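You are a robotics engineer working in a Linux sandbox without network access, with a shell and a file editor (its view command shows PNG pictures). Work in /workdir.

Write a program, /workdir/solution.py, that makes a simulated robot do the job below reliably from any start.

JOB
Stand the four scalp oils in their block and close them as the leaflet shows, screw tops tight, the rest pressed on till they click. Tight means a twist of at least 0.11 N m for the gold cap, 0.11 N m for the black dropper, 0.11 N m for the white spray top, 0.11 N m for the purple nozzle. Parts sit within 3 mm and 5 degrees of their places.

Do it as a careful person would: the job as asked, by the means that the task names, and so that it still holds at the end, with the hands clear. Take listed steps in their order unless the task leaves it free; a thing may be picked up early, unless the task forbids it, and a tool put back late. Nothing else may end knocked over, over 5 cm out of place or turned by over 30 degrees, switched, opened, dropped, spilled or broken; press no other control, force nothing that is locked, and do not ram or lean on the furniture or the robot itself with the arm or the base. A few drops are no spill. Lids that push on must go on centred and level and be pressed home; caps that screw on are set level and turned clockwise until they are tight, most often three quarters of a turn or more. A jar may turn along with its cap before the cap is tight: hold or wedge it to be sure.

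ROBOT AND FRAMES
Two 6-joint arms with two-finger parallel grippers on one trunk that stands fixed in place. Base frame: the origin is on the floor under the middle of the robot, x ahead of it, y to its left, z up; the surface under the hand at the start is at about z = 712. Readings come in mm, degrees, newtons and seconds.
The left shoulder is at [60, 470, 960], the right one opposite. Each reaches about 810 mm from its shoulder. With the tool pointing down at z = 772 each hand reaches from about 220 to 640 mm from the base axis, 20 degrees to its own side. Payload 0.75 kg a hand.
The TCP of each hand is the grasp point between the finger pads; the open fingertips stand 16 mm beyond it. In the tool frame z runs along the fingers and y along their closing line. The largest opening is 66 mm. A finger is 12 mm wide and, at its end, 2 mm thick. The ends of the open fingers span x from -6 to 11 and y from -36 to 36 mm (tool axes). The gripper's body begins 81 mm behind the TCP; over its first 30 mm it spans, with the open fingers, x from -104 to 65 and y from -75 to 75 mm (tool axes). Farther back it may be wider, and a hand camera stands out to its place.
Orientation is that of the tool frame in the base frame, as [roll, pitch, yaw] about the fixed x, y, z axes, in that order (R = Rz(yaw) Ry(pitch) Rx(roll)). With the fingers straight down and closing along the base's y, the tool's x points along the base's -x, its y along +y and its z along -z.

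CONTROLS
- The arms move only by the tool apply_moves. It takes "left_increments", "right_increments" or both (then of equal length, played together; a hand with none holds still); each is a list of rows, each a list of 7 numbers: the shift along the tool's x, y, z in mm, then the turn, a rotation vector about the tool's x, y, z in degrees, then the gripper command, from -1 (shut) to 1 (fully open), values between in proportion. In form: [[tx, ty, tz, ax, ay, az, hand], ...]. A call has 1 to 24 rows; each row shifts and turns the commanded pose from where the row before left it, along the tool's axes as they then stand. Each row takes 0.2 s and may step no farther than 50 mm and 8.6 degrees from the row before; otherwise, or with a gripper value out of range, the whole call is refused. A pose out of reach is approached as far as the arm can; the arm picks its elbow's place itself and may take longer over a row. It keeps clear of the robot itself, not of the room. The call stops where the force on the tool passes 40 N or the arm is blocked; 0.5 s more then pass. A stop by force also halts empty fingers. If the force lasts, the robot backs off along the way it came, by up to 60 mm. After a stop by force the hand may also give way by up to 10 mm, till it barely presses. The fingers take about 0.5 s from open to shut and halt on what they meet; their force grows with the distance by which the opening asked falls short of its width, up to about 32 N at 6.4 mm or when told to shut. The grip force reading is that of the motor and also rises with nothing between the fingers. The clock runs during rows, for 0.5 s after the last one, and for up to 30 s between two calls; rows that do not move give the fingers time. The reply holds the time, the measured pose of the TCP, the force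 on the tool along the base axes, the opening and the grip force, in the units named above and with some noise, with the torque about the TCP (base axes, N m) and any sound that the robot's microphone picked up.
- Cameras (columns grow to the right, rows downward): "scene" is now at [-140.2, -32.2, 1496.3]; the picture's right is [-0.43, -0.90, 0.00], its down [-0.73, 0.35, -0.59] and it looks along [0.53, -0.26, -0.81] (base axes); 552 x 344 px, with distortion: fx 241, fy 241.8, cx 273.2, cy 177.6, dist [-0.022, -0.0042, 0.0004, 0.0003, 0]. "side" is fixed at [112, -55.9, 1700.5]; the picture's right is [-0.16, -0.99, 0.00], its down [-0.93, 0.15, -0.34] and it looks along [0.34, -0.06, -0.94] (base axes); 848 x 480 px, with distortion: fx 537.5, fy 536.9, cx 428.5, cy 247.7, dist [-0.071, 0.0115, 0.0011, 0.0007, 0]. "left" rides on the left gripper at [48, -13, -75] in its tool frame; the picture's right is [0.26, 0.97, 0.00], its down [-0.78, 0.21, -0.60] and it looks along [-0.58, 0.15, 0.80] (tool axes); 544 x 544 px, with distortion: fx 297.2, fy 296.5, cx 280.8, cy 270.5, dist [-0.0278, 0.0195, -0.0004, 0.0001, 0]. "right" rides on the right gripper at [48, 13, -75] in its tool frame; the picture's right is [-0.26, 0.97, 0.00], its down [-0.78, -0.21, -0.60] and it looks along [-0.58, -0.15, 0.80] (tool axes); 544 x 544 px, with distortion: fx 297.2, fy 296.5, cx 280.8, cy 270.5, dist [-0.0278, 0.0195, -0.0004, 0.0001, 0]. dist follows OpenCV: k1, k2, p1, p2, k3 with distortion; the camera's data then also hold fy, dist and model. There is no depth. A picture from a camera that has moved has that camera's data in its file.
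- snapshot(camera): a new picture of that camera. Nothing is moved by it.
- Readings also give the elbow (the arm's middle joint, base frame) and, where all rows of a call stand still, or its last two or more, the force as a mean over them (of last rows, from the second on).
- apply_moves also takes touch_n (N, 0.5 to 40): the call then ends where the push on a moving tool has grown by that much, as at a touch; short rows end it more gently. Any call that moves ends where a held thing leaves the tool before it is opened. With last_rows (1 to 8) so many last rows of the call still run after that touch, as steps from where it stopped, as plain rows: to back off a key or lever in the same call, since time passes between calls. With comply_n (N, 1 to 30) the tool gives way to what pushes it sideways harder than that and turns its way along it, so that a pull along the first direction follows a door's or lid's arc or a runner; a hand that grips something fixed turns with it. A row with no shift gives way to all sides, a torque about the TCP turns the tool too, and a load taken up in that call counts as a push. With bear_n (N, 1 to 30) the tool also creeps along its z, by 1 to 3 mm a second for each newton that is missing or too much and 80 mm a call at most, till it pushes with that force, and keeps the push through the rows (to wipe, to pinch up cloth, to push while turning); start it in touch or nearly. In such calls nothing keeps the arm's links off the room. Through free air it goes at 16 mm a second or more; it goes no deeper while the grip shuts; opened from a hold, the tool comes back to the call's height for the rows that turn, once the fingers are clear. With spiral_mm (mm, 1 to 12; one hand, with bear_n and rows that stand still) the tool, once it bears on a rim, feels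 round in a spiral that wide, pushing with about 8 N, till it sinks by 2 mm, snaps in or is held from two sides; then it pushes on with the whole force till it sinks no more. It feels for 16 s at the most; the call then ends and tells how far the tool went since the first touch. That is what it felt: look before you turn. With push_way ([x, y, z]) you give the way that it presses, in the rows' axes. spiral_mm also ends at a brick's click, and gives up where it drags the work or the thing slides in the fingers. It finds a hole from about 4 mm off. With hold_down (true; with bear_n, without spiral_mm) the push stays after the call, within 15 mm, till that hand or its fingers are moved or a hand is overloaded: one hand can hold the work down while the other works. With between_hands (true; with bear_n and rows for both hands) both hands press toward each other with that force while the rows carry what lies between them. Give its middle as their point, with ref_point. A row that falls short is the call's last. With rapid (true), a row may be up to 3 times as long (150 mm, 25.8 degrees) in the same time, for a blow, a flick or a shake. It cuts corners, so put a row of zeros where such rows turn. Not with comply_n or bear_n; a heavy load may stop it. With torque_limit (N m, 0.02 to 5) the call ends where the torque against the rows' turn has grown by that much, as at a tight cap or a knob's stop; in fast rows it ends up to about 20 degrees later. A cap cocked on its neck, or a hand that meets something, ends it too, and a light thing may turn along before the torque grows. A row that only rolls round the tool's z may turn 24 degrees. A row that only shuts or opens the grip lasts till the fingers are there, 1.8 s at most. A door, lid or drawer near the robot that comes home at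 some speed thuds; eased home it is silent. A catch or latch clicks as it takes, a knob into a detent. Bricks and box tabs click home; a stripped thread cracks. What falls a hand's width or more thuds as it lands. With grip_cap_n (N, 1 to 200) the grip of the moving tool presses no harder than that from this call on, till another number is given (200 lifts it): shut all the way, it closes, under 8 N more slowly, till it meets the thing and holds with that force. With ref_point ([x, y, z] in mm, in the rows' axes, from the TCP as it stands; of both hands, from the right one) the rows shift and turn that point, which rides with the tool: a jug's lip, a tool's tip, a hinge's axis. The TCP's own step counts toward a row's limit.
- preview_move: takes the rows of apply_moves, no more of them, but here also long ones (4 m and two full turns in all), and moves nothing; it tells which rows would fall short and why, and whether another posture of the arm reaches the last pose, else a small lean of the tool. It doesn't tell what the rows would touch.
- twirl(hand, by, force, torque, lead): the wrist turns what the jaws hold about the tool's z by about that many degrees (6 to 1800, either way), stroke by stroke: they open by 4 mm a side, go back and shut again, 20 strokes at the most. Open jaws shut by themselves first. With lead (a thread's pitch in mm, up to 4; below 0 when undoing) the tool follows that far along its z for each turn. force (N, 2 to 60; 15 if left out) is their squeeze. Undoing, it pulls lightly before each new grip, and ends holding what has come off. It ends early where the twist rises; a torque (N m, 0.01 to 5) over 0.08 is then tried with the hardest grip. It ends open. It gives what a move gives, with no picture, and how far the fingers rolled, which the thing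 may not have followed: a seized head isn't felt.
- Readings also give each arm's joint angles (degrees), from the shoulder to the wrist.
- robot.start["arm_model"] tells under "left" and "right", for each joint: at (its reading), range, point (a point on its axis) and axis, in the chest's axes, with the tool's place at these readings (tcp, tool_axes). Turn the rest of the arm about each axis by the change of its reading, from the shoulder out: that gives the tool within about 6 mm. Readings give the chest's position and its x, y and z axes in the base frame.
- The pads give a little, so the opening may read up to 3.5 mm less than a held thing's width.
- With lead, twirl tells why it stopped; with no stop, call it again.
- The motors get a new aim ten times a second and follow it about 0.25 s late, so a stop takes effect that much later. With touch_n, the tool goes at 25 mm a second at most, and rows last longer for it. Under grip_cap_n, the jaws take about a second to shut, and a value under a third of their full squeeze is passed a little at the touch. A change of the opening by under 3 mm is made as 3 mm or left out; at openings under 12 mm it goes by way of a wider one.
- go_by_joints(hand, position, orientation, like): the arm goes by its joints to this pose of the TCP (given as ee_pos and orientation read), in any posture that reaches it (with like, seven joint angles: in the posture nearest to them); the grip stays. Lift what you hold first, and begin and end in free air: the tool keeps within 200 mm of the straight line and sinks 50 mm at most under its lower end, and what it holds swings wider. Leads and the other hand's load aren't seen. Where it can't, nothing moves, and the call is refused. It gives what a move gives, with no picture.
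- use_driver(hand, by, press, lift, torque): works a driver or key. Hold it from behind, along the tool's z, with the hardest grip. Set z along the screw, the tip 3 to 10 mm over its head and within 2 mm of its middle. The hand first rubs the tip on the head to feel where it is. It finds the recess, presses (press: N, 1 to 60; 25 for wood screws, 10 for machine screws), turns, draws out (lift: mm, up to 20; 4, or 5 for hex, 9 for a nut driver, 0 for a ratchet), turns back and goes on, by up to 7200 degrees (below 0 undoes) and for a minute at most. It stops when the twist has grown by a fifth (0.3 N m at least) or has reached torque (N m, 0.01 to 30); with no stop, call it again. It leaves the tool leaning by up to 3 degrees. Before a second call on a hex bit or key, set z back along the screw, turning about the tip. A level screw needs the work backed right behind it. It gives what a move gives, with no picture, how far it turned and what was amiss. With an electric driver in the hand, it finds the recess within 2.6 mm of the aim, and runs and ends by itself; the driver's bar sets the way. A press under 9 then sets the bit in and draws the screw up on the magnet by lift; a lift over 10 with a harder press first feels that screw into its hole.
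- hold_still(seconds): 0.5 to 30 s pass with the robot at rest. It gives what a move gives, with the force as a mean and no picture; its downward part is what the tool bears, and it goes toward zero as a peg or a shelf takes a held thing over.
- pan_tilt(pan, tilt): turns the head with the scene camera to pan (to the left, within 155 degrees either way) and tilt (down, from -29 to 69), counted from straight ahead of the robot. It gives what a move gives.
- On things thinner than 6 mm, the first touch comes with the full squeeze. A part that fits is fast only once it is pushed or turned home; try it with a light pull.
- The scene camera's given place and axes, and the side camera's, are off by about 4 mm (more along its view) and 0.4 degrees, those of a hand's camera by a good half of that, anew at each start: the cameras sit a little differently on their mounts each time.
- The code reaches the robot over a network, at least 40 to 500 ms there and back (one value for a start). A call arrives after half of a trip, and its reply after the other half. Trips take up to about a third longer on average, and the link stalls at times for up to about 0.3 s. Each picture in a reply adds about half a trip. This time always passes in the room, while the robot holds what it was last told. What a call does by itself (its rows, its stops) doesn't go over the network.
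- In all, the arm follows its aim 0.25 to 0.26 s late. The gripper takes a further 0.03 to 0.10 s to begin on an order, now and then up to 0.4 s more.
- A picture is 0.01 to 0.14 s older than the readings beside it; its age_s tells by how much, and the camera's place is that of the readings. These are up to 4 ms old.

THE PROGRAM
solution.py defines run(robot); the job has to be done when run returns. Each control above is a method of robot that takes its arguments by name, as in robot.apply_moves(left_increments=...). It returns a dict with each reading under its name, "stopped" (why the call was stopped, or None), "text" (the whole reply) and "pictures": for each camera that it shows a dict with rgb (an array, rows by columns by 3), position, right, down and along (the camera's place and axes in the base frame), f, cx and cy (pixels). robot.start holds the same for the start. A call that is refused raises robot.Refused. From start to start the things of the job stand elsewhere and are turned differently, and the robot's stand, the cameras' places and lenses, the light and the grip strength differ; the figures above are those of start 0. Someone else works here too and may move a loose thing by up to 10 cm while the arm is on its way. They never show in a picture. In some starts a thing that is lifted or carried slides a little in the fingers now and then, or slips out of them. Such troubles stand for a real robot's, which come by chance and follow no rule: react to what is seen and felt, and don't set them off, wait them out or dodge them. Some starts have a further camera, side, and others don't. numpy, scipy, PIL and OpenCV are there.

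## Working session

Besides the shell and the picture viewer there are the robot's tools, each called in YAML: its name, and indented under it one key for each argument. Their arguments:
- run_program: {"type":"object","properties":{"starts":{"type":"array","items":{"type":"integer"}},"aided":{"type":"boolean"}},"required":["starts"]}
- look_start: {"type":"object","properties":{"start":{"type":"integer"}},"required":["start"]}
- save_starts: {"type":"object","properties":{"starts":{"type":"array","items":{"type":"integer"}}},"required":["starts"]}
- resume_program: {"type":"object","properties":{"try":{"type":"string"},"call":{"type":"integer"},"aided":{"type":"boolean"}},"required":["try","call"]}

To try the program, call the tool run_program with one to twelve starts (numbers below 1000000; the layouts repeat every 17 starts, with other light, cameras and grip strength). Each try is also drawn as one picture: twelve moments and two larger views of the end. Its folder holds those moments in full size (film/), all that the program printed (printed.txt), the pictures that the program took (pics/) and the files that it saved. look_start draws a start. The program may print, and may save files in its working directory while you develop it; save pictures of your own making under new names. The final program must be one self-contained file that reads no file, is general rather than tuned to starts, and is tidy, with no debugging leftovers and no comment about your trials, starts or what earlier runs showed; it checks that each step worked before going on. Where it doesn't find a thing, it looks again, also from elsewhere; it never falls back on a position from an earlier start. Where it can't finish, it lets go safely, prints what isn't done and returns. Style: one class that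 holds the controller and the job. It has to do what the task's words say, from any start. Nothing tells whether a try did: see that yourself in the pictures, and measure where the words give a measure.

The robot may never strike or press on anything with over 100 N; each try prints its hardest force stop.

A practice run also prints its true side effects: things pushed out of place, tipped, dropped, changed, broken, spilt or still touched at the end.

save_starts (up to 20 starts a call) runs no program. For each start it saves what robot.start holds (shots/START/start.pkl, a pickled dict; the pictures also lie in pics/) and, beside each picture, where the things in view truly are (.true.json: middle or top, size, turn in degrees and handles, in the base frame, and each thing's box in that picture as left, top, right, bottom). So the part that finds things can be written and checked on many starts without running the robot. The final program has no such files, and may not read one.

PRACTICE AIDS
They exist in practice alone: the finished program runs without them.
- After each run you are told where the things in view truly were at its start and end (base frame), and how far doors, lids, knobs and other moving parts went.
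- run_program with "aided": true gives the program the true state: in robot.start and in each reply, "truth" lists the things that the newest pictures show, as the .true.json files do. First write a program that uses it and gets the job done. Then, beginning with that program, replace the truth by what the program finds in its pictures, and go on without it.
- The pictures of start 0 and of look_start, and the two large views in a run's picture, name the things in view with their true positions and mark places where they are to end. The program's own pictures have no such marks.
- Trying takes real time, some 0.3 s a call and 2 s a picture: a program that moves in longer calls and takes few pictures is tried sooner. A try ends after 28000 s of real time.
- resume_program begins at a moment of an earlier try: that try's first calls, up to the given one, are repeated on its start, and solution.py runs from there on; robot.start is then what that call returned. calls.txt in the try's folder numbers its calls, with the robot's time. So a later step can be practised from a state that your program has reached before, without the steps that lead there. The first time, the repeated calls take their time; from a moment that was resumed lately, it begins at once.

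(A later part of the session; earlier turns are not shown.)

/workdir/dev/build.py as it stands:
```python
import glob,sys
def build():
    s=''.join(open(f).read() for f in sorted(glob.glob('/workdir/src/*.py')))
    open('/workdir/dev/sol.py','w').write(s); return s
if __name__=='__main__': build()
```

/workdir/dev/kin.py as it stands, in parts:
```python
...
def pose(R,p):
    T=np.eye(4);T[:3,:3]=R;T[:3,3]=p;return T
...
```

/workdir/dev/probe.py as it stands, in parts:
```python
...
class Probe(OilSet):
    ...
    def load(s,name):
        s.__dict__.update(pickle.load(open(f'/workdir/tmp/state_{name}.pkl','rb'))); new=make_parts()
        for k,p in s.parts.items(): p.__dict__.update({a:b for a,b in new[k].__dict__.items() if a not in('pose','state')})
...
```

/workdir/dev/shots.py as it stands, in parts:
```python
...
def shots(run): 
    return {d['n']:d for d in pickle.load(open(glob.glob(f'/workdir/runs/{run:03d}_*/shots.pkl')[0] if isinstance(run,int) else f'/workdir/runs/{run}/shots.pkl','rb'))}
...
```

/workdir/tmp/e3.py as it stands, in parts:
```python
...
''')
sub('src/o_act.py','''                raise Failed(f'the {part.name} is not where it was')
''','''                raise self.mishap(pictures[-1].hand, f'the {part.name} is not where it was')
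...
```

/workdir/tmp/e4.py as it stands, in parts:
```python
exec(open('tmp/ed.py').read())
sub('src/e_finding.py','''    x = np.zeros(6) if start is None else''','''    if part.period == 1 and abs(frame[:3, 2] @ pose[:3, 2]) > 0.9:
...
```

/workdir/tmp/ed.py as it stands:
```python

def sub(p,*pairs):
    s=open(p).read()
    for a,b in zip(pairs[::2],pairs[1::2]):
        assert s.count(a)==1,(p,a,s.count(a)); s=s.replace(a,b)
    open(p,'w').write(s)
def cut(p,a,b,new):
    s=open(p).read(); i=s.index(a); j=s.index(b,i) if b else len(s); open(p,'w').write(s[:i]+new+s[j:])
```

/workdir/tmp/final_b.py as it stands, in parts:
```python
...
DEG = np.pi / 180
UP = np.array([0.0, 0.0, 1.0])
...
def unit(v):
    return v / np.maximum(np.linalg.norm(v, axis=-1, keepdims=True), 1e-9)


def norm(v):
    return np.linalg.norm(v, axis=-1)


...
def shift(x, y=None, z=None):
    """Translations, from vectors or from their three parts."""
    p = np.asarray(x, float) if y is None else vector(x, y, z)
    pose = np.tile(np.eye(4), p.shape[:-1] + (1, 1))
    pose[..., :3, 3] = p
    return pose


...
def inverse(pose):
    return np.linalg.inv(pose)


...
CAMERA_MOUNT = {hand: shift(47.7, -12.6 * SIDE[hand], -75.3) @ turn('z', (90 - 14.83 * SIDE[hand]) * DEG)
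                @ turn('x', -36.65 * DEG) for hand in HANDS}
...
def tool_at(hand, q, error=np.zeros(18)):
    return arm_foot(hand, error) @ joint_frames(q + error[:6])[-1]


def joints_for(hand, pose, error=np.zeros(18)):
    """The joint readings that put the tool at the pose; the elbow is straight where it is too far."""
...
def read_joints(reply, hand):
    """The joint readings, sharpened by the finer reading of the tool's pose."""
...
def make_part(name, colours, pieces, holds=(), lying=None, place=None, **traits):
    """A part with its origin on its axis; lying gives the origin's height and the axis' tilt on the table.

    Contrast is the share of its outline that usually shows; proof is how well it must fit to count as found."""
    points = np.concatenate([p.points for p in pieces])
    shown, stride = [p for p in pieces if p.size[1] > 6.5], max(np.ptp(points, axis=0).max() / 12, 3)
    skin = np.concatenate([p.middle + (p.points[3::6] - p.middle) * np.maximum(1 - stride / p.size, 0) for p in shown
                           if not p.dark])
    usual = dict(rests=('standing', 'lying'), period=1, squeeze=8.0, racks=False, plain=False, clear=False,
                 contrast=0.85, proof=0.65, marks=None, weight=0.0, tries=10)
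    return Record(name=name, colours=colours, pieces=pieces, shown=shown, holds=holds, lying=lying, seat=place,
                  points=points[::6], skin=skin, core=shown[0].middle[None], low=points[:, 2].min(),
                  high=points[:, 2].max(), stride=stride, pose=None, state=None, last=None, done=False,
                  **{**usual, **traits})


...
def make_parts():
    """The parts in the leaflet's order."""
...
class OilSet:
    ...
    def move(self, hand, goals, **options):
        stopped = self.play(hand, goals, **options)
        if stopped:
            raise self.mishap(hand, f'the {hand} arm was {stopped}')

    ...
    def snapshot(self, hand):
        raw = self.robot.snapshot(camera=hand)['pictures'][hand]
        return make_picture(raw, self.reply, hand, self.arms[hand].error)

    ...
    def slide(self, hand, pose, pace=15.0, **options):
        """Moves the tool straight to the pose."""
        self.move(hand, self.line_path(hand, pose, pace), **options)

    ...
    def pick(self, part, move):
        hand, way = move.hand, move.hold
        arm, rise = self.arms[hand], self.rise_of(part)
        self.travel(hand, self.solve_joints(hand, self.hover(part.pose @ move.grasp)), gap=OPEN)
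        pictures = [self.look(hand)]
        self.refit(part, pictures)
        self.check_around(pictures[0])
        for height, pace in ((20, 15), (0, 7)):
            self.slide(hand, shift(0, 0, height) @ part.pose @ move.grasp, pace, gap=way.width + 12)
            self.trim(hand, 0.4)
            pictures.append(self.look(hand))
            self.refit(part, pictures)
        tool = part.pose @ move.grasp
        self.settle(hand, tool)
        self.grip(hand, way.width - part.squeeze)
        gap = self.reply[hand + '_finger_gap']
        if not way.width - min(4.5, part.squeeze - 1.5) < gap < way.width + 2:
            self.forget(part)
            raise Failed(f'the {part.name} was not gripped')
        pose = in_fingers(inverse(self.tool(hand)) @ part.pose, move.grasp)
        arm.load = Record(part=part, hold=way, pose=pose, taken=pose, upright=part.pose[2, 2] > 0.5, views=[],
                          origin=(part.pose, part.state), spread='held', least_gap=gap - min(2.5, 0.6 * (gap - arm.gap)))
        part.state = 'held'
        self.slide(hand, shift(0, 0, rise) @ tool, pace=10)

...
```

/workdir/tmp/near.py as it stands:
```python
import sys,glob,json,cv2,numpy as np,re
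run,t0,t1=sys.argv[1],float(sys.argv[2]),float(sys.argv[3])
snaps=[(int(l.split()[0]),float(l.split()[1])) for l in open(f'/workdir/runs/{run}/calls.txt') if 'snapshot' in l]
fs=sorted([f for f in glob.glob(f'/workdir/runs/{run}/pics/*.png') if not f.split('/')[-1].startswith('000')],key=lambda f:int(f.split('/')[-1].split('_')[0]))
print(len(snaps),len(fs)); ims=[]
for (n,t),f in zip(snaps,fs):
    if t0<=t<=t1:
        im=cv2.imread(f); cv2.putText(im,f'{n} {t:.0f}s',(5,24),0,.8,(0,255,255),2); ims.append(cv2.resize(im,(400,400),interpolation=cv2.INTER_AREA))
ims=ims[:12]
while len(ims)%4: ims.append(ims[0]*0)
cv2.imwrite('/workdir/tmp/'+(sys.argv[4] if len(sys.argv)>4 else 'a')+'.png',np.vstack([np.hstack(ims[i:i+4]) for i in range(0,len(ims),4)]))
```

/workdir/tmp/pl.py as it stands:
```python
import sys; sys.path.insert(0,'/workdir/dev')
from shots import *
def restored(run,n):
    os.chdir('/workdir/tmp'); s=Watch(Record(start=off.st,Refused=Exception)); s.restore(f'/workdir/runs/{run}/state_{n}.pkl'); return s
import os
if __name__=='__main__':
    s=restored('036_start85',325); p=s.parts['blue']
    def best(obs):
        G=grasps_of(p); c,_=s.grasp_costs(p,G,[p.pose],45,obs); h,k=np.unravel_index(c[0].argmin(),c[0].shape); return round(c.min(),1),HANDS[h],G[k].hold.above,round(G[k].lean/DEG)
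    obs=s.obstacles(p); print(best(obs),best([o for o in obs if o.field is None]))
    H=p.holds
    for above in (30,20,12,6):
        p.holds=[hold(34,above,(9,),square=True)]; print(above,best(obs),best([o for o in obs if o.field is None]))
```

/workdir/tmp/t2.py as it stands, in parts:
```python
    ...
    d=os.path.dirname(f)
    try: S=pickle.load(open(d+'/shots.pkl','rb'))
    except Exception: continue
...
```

View /workdir/tmp/a.png

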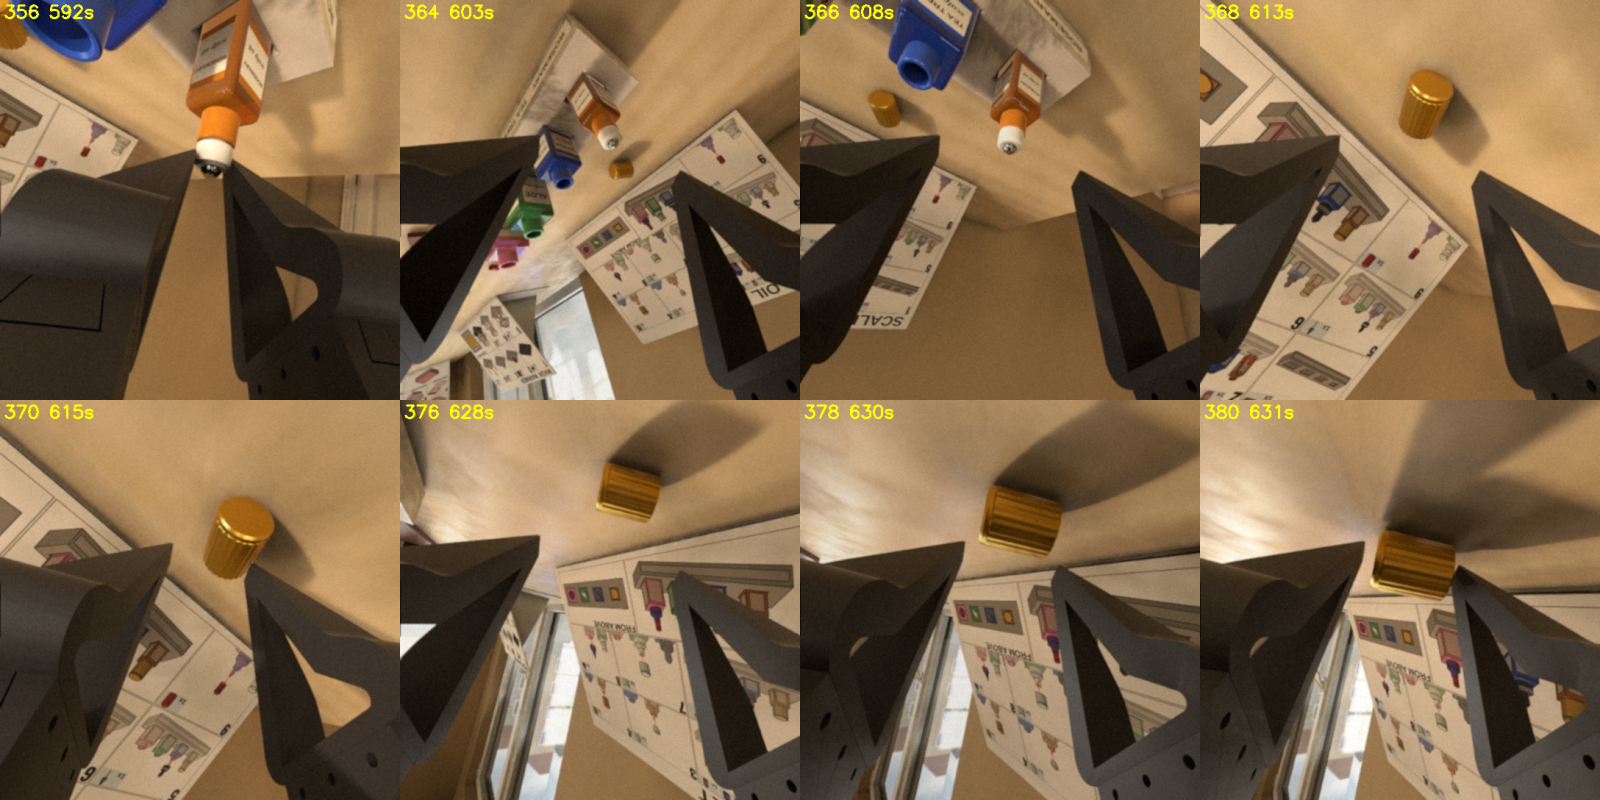

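View /workdir/tmp/b.png

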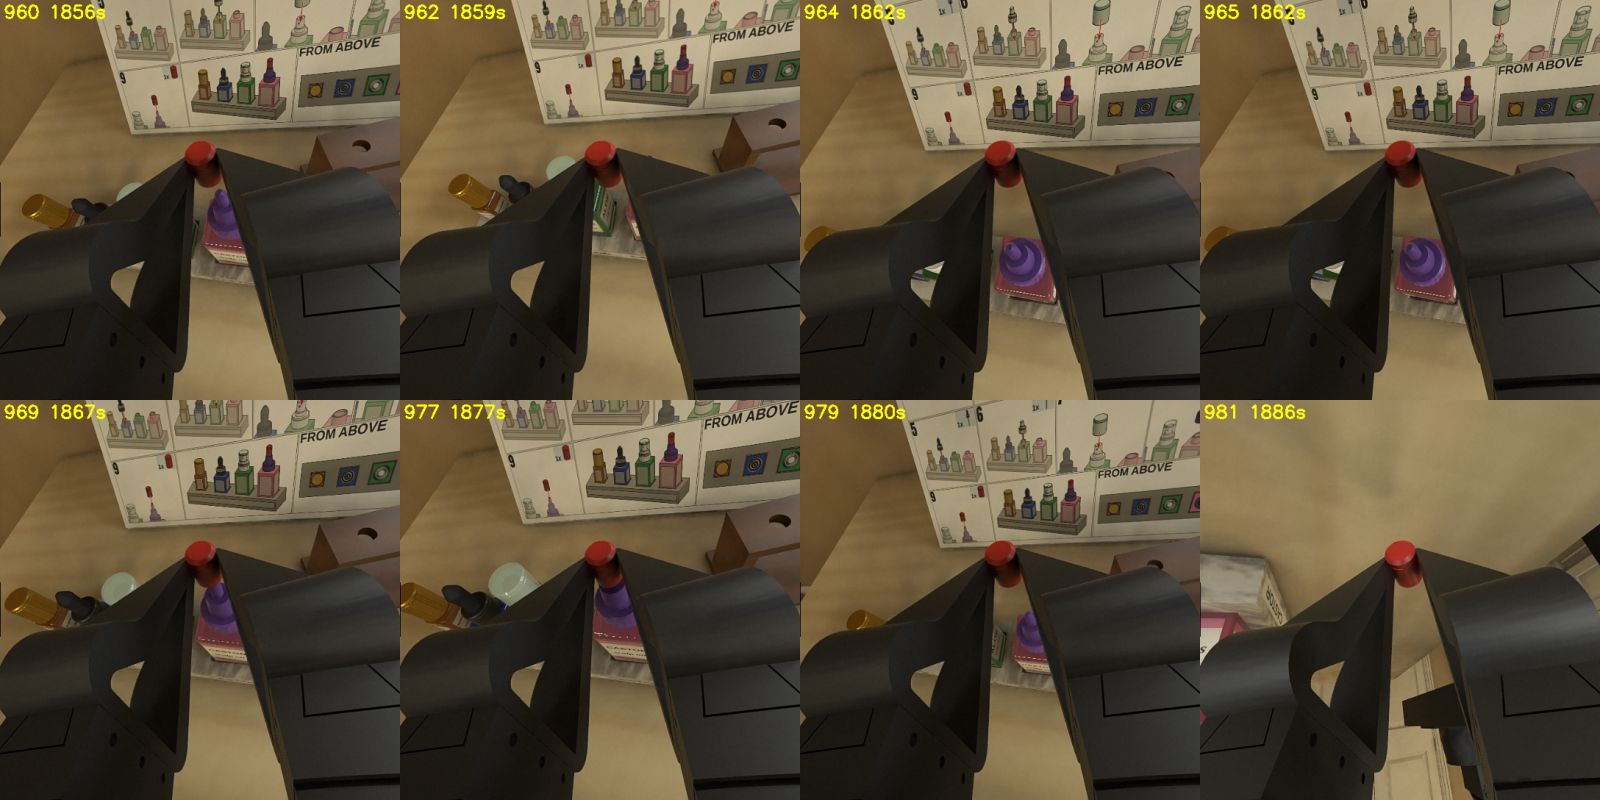

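View /workdir/runs/046_start145/film.png

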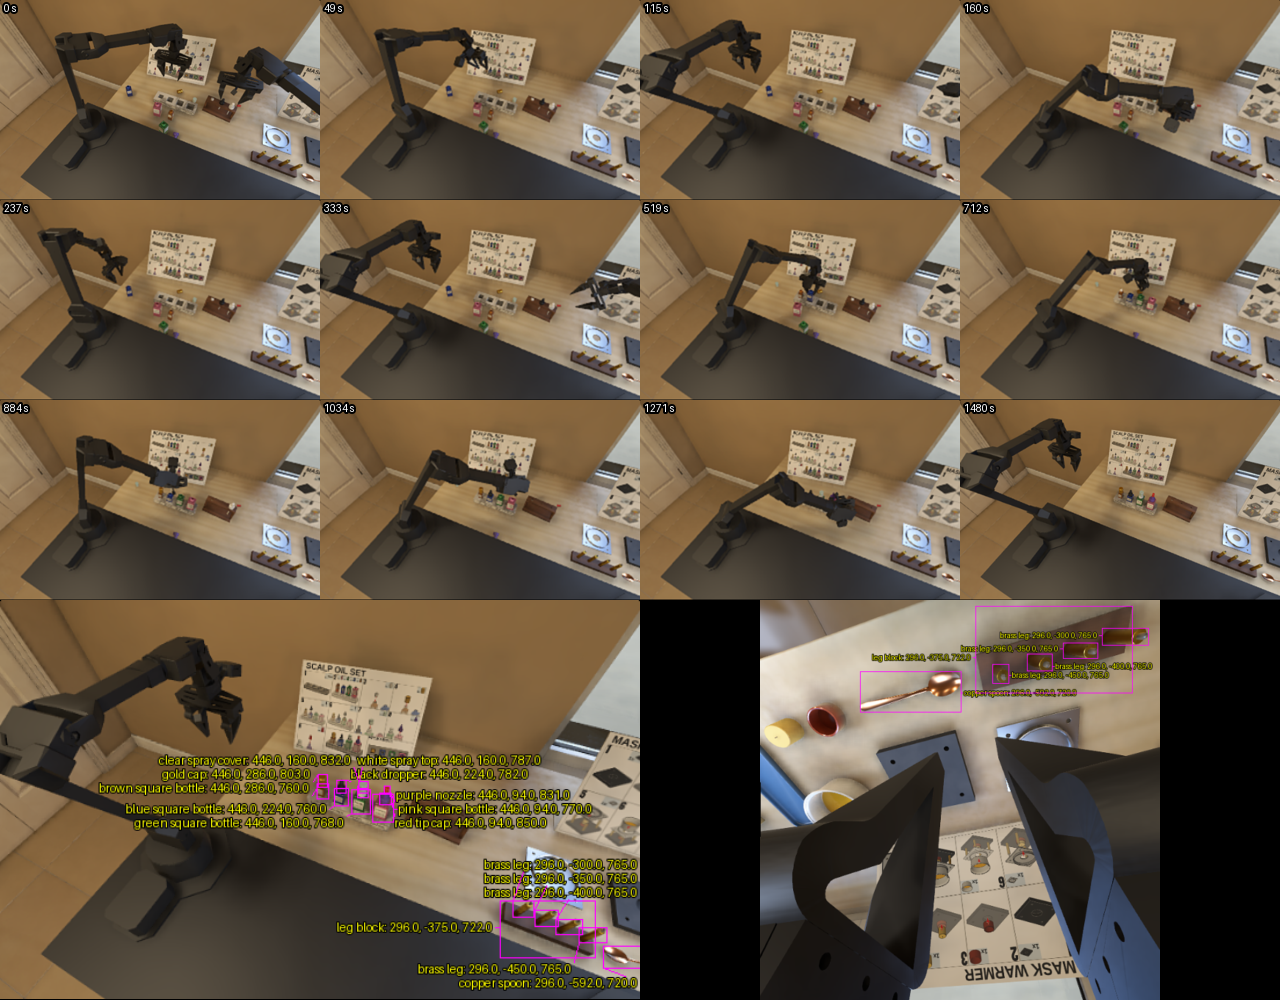

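```bash
cd /workdir && python3 tmp/near.py 046_start145 715 775 a; ls runs/046_start141/pics | grep -n json | sed -n 1,3p; cd tmp; cat > t3.py <<'E'
from pl import *
import json
run='046_start141'
snaps=[int(l.split()[0]) for l in open(f'/workdir/runs/{run}/calls.txt') if 'snapshot' in l]
fs=sorted([f for f in glob.glob(f'/workdir/runs/{run}/pics/*.json') if not f.split('/')[-1].startswith('000')],key=lambda f:int(f.split('/')[-1].split('_')[0]))
print(len(fs),len(snaps))
for n,f in zip(snaps,fs):
    if n in (368,370,380):
        j=json.load(open(f)); C=np.eye(4); C[:3,0],C[:3,1],C[:3,2],C[:3,3]=j['right'],j['down'],j['along'],j['position']
        T=C@inverse(CAMERA_MOUNT['left']); print(n,T.round(2)[:3],(joints_for('left',T)/DEG).round(1))
E
python3 t3.py; grep -a -A8 "plan gold" ../runs/0[34]*_start{73,90,107,56}/log.txt | grep -a "plan gold\|off \|FAILED" | cut -c1-160 | head
```

```text
213 213
1:000_left.json
3:000_right.json
5:000_scene.json
204 204
368 [[ -0.8   -0.32   0.5  574.68]
 [ -0.38   0.93  -0.01 108.16]
 [ -0.46  -0.2   -0.87 791.26]] [-40.9  53.5  61.5  27.   44.2 -79. ]
370 [[ -0.81  -0.31   0.5  590.87]
 [ -0.37   0.93  -0.02  99.72]
 [ -0.46  -0.2   -0.86 757.38]] [-40.4  61.1  53.1  26.6  44.3 -77.6]
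380 [[ -0.19   0.95   0.26 584.5 ]
 [  0.7    0.31  -0.64 103.66]
 [ -0.68   0.06  -0.73 731.16]] [-26.8  60.4  66.6 -59.2  31.8  92.6]
../runs/034_start73/log.txt:382/755 plan gold left lean -65 w 25 set [448. 187. 791.] cost 10.0 1.9s RSS 590
../runs/034_start73/log.txt-393/779     off left 0.7 [ 1.3  2.3 -5.2] [-15.  51.  74. -55.  92. -46.]
../runs/037_start90/log.txt:381/674 plan gold left lean -65 w 25 set [447. 187. 791.] cost 9.6 2.2s RSS 609
../runs/040_start107/log.txt:466/962 plan gold left lean -65 w 25 set [449. 187. 791.] cost 9.9 5.3s RSS 609
../runs/040_start107/log.txt-467/968     off left 0.7 [ 0.4  0.2 -3.9] [-41.  54.  60.  27.  45. -79.]
../runs/040_start107/log.txt-471/974     off left 0.4 [ 2.1 -0.4  3.7] [-40.  63.  54.  28.  42. -79.]
../runs/040_start107/log.txt-472/974     off left 0.35 [ 2.1 -0.4  3.7] [-40.  63.  54.  28.  42. -79.]
../runs/031_start56/log.txt:389/722 plan gold left lean -65 w 25 set [448. 187. 791.] cost 10.0 2.0s
```

View /workdir/tmp/a.png

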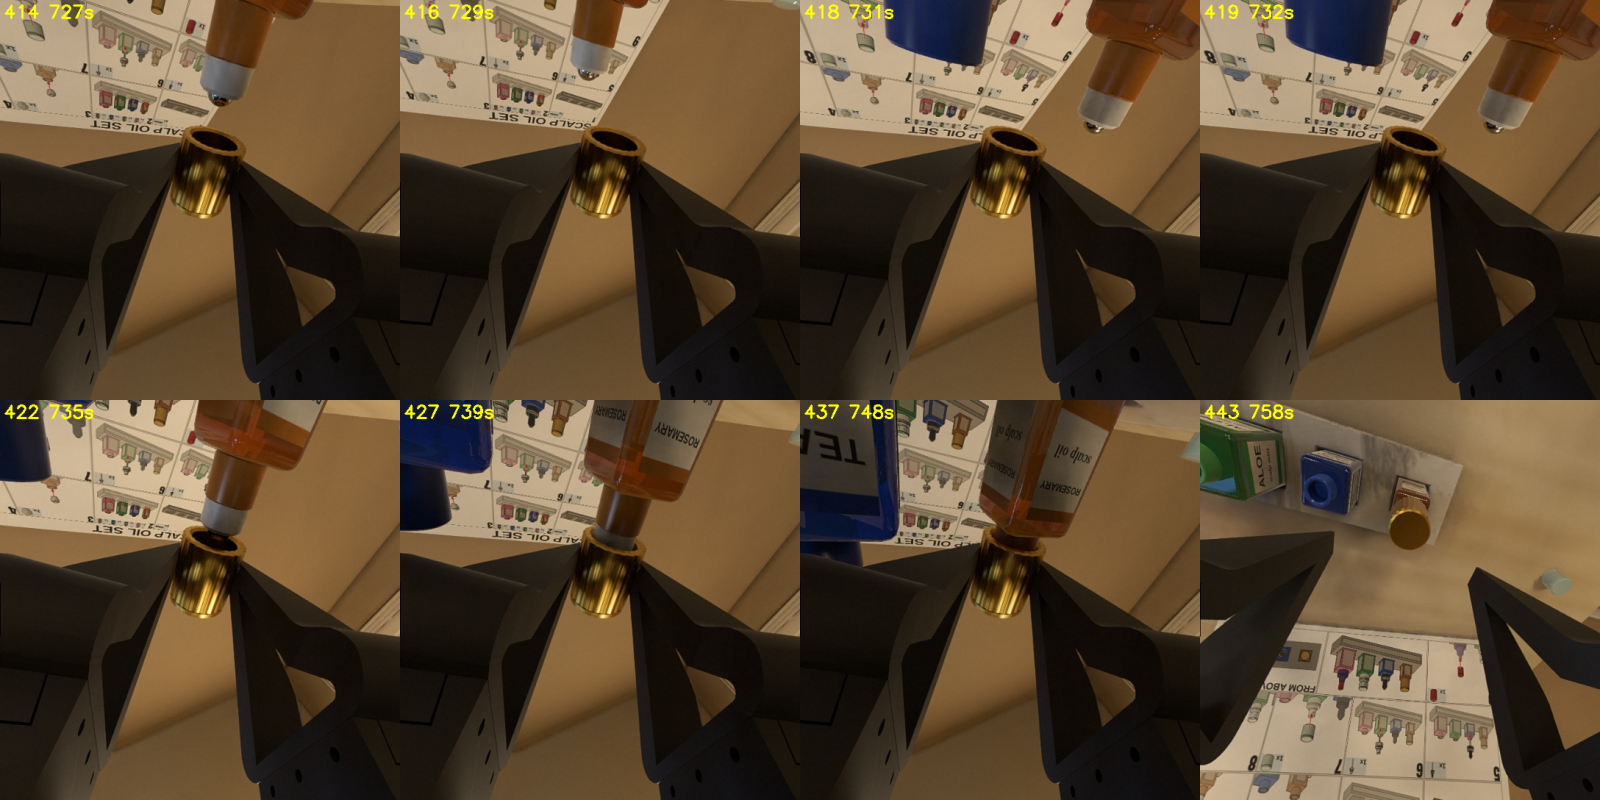

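```bash
cd /workdir && cat > solution.py <<'E'
import cv2, numpy as np
def run(robot):
    r=robot.start
    print({k:r[k] for k in r if k.startswith('left')})
    ims=[]
    for cam in ('left','scene'):
        p=robot.snapshot(camera=cam)['pictures'][cam]; im=p['rgb'][...,::-1]; ims.append(cv2.resize(im,None,fx=800/im.shape[0],fy=800/im.shape[0],interpolation=cv2.INTER_CUBIC))
    cv2.imwrite('view.png',np.hstack(ims))
E
```

```text
(no output)
```

resume_program:
  try: "046_start141"
  call: 371
  aided: true

```text
start 141: the program ran to its end; ended at 617 s after 2 calls; force stops 0; side effects: oils roll cap is still touched; picture: runs/047_start141/film.png
truly, at the start (base frame, mm): brown square bottle middle [444.0, 304.0, 752.0], turned 31.0 degrees; blue square bottle middle [570.0, 216.0, 752.0], turned 146.0 degrees; green square bottle middle [618.0, 338.0, 760.0], turned -14.0 degrees; pink square bottle middle [317.0, 157.0, 762.0], turned -107.0 degrees; roller ball plug middle [409.0, -142.0, 795.0], turned 13.0 degrees; gold cap middle [590.0, 107.0, 724.0], turned -65.0 degrees; black dropper middle [422.0, -196.0, 787.0], turned 13.0 degrees; white spray top middle [435.0, -249.0, 776.0], turned 13.0 degrees; clear spray cover middle [313.0, 62.0, 724.0], turned 140.0 degrees; purple nozzle middle [290.0, -161.0, 723.0], turned -65.0 degrees; red tip cap middle [530.0, -261.0, 719.0], turned 71.0 degrees; dropper stand middle [422.0, -196.0, 752.0], turned -77.0 degrees; marble bottle block middle [446.0, 90.0, 729.0], turned -90.0 degrees; brass leg middle [296.0, -400.0, 765.0], turned 0.0 degrees; brass leg middle [296.0, -450.0, 765.0], turned 0.0 degrees; leaflet middle [762.0, 61.0, 845.0], turned -96.0 degrees
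truly, at the end (base frame, mm): brown square bottle middle [446.0, 187.0, 760.0], turned 0.0 degrees; blue square bottle middle [446.0, 124.0, 760.0], turned 90.0 degrees; green square bottle middle [446.0, 60.0, 768.0], turned -90.0 degrees; pink square bottle middle [446.0, -6.0, 770.0], turned -89.0 degrees; roller ball plug middle [446.0, 187.0, 803.0], turned 98.0 degrees; gold cap middle [594.0, 105.0, 724.0], turned -67.0 degrees; black dropper middle [422.0, -196.0, 787.0], turned 13.0 degrees; white spray top middle [435.0, -249.0, 776.0], turned 13.0 degrees; clear spray cover middle [313.0, 62.0, 724.0], turned 140.0 degrees; purple nozzle middle [290.0, -161.0, 723.0], turned -65.0 degrees; red tip cap middle [530.0, -261.0, 719.0], turned 71.0 degrees; marble bottle block middle [446.0, 90.0, 729.0], turned -90.0 degrees; leaflet middle [762.0, 61.0, 845.0], turned -96.0 degrees; brass leg middle [296.0, -500.0, 765.0], turned 0.0 degrees; brass leg middle [296.0, -450.0, 765.0], turned 0.0 degrees; brass leg middle [296.0, -550.0, 765.0], turned 0.0 degrees
{'left_ee_pos': [596.0, 95.2, 756.5], 'left_orientation': [-165.3, 28.5, -155.4], 'left_ft_force': [-7.5, 5.3, 14.2], 'left_torque': [0.29, 0.21, 0.06], 'left_finger_gap': 37.1, 'left_grip_force': 0.1, 'left_joint angles': [40.4, 61.8, 0.0, 52.5, -27.4, 42.6, 77.8], 'left_elbow': [283.1, 280.0, 1048.9], "left joints allow a turn about the tool's z of": [250.0, -90.0]}
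```

View /workdir/runs/047_start141/view.png

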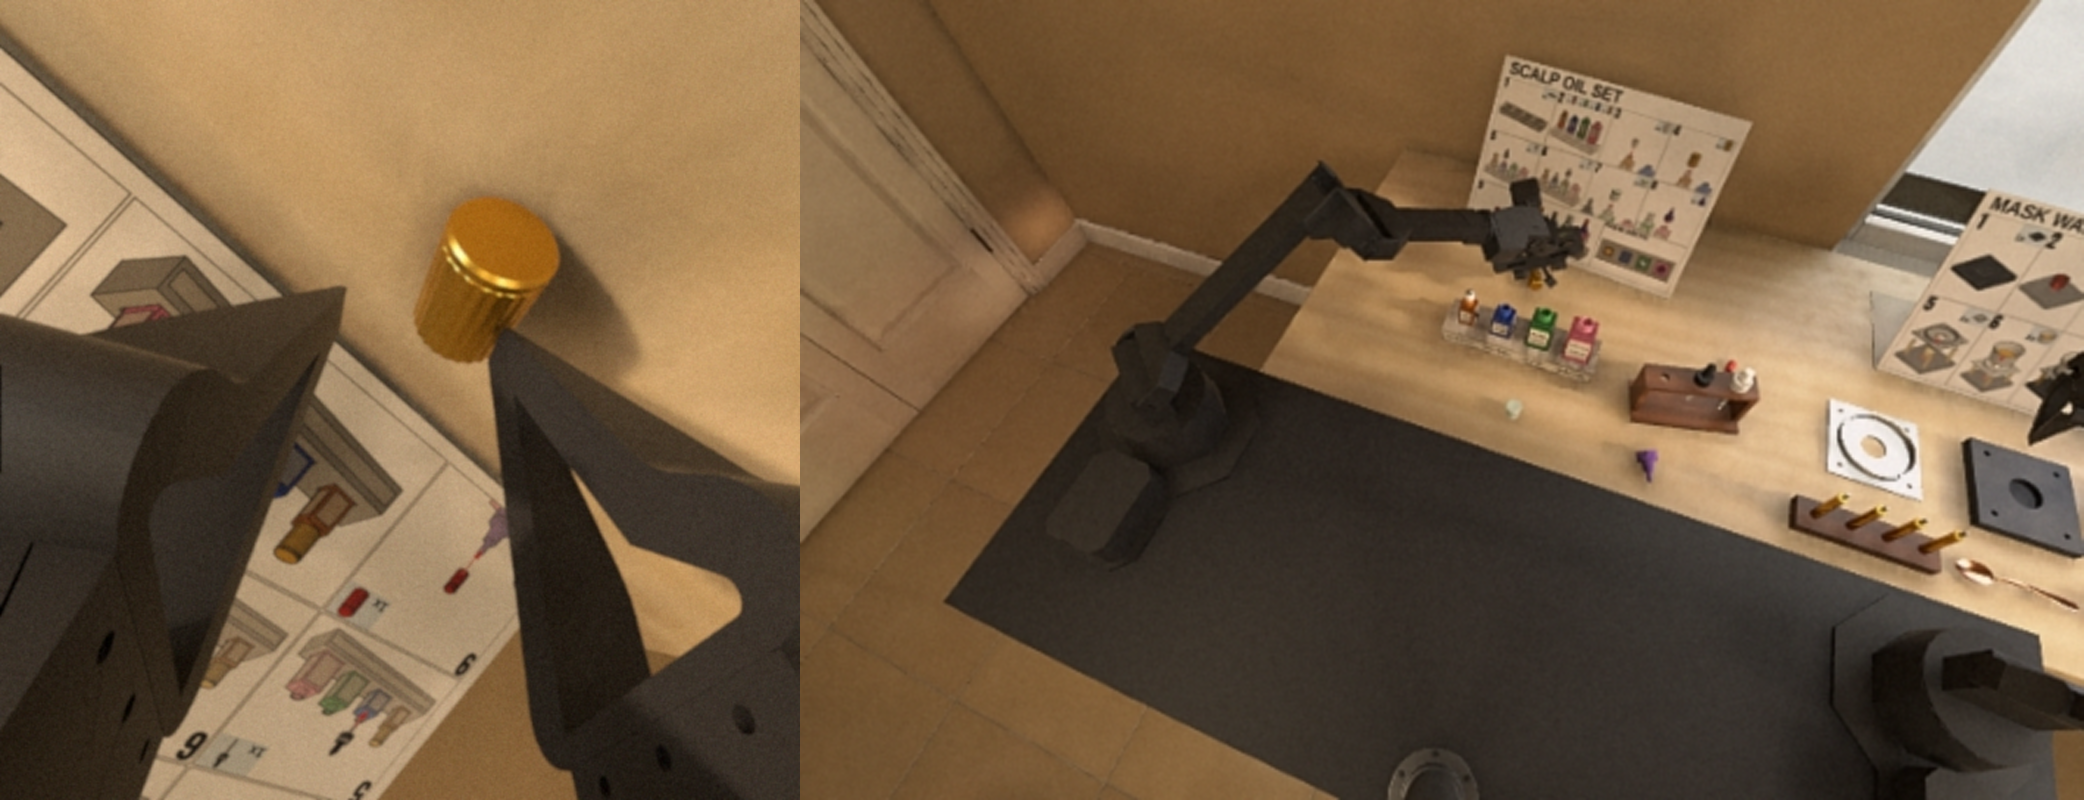

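```bash
cd /workdir && cp dev/sol.py solution.py && grep -a -A12 "plan gold" runs/040_start107/log.txt runs/037_start90/log.txt runs/034_start73/log.txt -h | cut -c1-150 | head -44
```

```text
466/962 plan gold left lean -65 w 25 set [449. 187. 791.] cost 9.9 5.3s RSS 609
467/968     off left 0.7 [ 0.4  0.2 -3.9] [-41.  54.  60.  27.  45. -79.]
468/968   refit s1.18 v1.00 [ 0.3  0.6 -0.2] err [-0.6  1.   0.3] tilt 90/89 dyaw -0
470/971   refit s1.18 v0.97 [ 0.   0.2 -0. ] err [-0.6  1.2  0.3] tilt 90/89 dyaw -0
471/974     off left 0.4 [ 2.1 -0.4  3.7] [-40.  63.  54.  28.  42. -79.]
472/974   refit s1.07 v1.00 [ 0.6 -1.5 -0.2] err [0.  0.6 0.1] tilt 90/89 dyaw 1
472/974     off left 0.35 [ 2.1 -0.4  3.7] [-40.  63.  54.  28.  42. -79.]
479/985 picked gap 23.8 31.0
481/990   load s0.89 [-1.1 -0.2 -0.1]  err [-0.8 -0.   0.2] tilt 1/3 
483/992   load s0.90 [-1.2 -0.  -0.3]  err [-0.2  0.1  0.7] tilt 1/2 
485/995   load s0.91 [-1.3  0.  -0.4]  err [-0.8 -0.   0.4] tilt 1/2 
486/995   load s0.92 [-1.3  0.1 -0.5]  err [-0.7  0.1  0.3] tilt 1/2 
486/995   seat gold [-0.9  0.1  0.1]
--
381/674 plan gold left lean -65 w 25 set [447. 187. 791.] cost 9.6 2.2s RSS 609
383/678   refit s1.18 v1.00 [ 0.3  0.3 -0.4] err [-0.3  0.4  0.4] tilt 90/89 dyaw -0
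385/680   refit s1.18 v1.00 [ 0.1  0.2 -0.1] err [-0.1  0.6  0.3] tilt 90/89 dyaw -0
387/682   refit s1.15 v0.92 [ 0.   0.1 -0.1] err [-0.2  0.6  0.2] tilt 90/89 dyaw -0
390/688 picked gap 24.1 28.7
392/692   load s0.90 [-0.4 -1.5 -0.5]  err [-0.1  0.   0.7] tilt 1/0 
394/694   load s0.93 [-0.4 -1.5 -0.5]  err [0.1 0.2 0.5] tilt 1/1 
396/696   load s0.88 [-0.4 -1.5 -0.6]  err [0.  0.2 0.7] tilt 1/1 
397/696   load s0.89 [-0.4 -1.5 -0.7]  err [0.  0.2 0.7] tilt 1/1 
397/696   seat gold [0.1 0.1 0. ]
400/700   load s0.90 [-0.4 -1.5 -0.5]  err [-0.5 -0.3 -0. ] tilt 0/1 
400/700   seat gold [0.1 0.1 0. ]
404/705     sink True 15.8:[-0.1 -0.5 16.4] 13.5:[ 0.2 -0.3 14.2]
--
382/755 plan gold left lean -65 w 25 set [448. 187. 791.] cost 10.0 1.9s RSS 590
384/761   refit s1.18 v1.00 [ 0.1  0.3 -0.2] err [-0.2  1.   0.1] tilt 90/89 dyaw -0
386/763   refit s1.18 v1.00 [0.1 0.2 0.1] err [-0.1  1.2  0.2] tilt 90/89 dyaw -0
388/766   refit s1.14 v0.92 [-0.1 -0.2 -0.1] err [-0.3  0.8  0.2] tilt 90/89 dyaw -0
392/774 picked gap 23.6 32.3
393/779     off left 0.7 [ 1.3  2.3 -5.2] [-15.  51.  74. -55.  92. -46.]
394/779   load s0.94 [-0.5 -0.4 -0.2]  err [0.1 0.1 1.2] tilt 0/1 
396/781   load s0.88 [-0.5 -0.4 -0.2]  err [-0.1  0.1  0.5] tilt 0/1 
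398/784   load s0.93 [-0.5 -0.4 -0.2]  err [ 0.  -0.1  0.3] tilt 0/1 
399/784   load s0.91 [-0.5 -0.4 -0.3]  err [ 0.  -0.1  0.2] tilt 0/1 
399/784   seat gold [ 0.5  0.5 -0.2]
401/788     off left 0.35 [-0.5 -0.6  3.8] [-15.  53.  74. -55.  91. -45.]
403/790   load s0.92 [-0.5 -0.4 -0.3]  err [0.4 0.8 0.8] tilt 0/1 
```

```bash
cd /workdir/tmp && cat > t4.py <<'E'
from pl import *
rows=[];puts=[]
for d in sorted(glob.glob('/workdir/runs/03[4-9]_*')+glob.glob('/workdir/runs/04[0135]_*')):
    try: S=pickle.load(open(d+'/shots.pkl','rb'))
    except Exception: continue
    for i,sh in enumerate(S):
        T=tool_at(sh['hand'],read_joints(sh['reply'],sh['hand']),sh['error'])
        if sh['stage'].startswith('pick') and i>=2 and S[i-2]['stage']==sh['stage']==S[i-1]['stage'] and (i+1==len(S) or S[i+1]['stage']!=sh['stage']):
            k=sh['stage'][5:]; a,b=S[i-2]['seen'].get(KEY[k]),sh['seen'].get(KEY[k])
            if a and b and sh['parts'][k][1]=='lying': rows.append((abs(T[2,1]),norm(np.subtract(a['centre'],b['centre'])),k,d[-12:],sh['n']))
        if sh['stage']=='put' and sh['load']:
            k=sh['load'][0]
            for later in S[i+1:i+60]:
                t=later['seen'].get(KEY[k]); pose,state=later['parts'][k]
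                if t and pose is not None and state in('lying','standing'):
                    W=later['block']@inverse(shift(*next(x['seen']['marble bottle block'] for x in S if 'marble bottle block' in x['seen'])['centre'][:2],746)); p=make_parts()[k]
                    e=(inverse(W)@pose@[0,0,(p.low+p.high)/2,1])[:3]-t['centre']; puts.append((abs(T[2,1]),norm(e[:2]),k,state,d[-12:],sh['n'],abs(unit(e*[1,1,0])@pose[:3,2]))); break
for name,R in (('picks',rows),('puts',puts)):
    a=np.array([r[:2] for r in R]); print(name,len(a))
    for lo,hi in ((0,.05),(.05,.12),(.12,.2),(.2,.3),(.3,.6)):
        m=(a[:,0]>=lo)&(a[:,0]<hi)
        if m.any(): print(' slant',lo,hi,m.sum(),'median %.1f p90 %.1f max %.1f'%(np.median(a[m,1]),np.percentile(a[m,1],90),a[m,1].max()))
    for r in sorted(R,key=lambda r:-r[1])[:9]: print('   ',[round(float(x),2) if isinstance(x,(float,np.floating)) else x for x in r])
E
python3 t4.py
```

```text
picks 237
 slant 0 0.05 203 median 0.0 p90 0.0 max 1.0
 slant 0.05 0.12 1 median 0.0 p90 0.0 max 0.0
 slant 0.2 0.3 31 median 0.0 p90 0.0 max 1.0
 slant 0.3 0.6 2 median 0.0 p90 0.0 max 0.0
    [0.27, 1.0, 'gold', '040_start107', 472]
    [0.0, 1.0, 'pink', '040_start112', 654]
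    [0.0, 0.0, 'gold', '/034_start66', 384]
    [0.0, 0.0, 'nozzle', '/034_start66', 778]
    [0.0, 0.0, 'tip', '/034_start66', 872]
    [0.0, 0.0, 'gold', '/034_start67', 387]
    [0.24, 0.0, 'nozzle', '/034_start67', 745]
    [0.0, 0.0, 'tip', '/034_start67', 838]
    [0.01, 0.0, 'tip', '/034_start67', 859]
puts 74
 slant 0 0.05 74 median 2.0 p90 4.7 max 52.1
    [0.0, 52.06, 'gold', 'lying', '045_start136', 482, 0.21]
    [0.0, 16.76, 'plug', 'standing', '/037_start95', 418, 0.0]
    [0.0, 8.94, 'gold', 'lying', '/037_start96', 444, 0.06]
    [0.0, 6.32, 'plug', 'standing', '039_start103', 365, 0.0]
    [0.0, 5.83, 'cover', 'standing', '/037_start96', 170, 0.0]
    [0.0, 5.1, 'gold', 'lying', '/037_start92', 281, 0.22]
    [0.0, 5.05, 'nozzle', 'lying', '/035_start81', 908, 0.94]
    [0.0, 5.0, 'gold', 'lying', '039_start102', 427, 0.29]
    [0.0, 4.16, 'nozzle', 'lying', '/036_start88', 787, 0.44]
```

```bash
cd /workdir && cat > tmp/e1.py <<'E'
exec(open('tmp/ed.py').read())
sub('src/o_act.py','''        for height, pace in ((20, 15), (0, 7)):
            self.slide(hand, shift(0, 0, height) @ part.pose @ move.grasp, pace, gap=way.width + 12)
''','''        across = (part.pose @ move.grasp)[:3, 1]
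        above = unit(UP - across * across[2])  # keeps the part midway between slanted fingers
        for height, pace in ((20, 15), (0, 7)):
            self.slide(hand, shift(above * height) @ part.pose @ move.grasp, pace, gap=way.width + 12)
''')
E
python3 tmp/e1.py && python3 dev/build.py && cp dev/sol.py solution.py && cp dev/sol.py tmp/final_c.py && diff tmp/final_b.py solution.py; md5sum solution.py; python3 -c "import solution"
```

```text
1553a1554,1555
>         across = (part.pose @ move.grasp)[:3, 1]
>         above = unit(UP - across * across[2])  # keeps the part midway between slanted fingers
1555c1557
<             self.slide(hand, shift(0, 0, height) @ part.pose @ move.grasp, pace, gap=way.width + 12)
---
>             self.slide(hand, shift(above * height) @ part.pose @ move.grasp, pace, gap=way.width + 12)
fc9d52e4bfdc93be641e6fe239c5577a  solution.py
```

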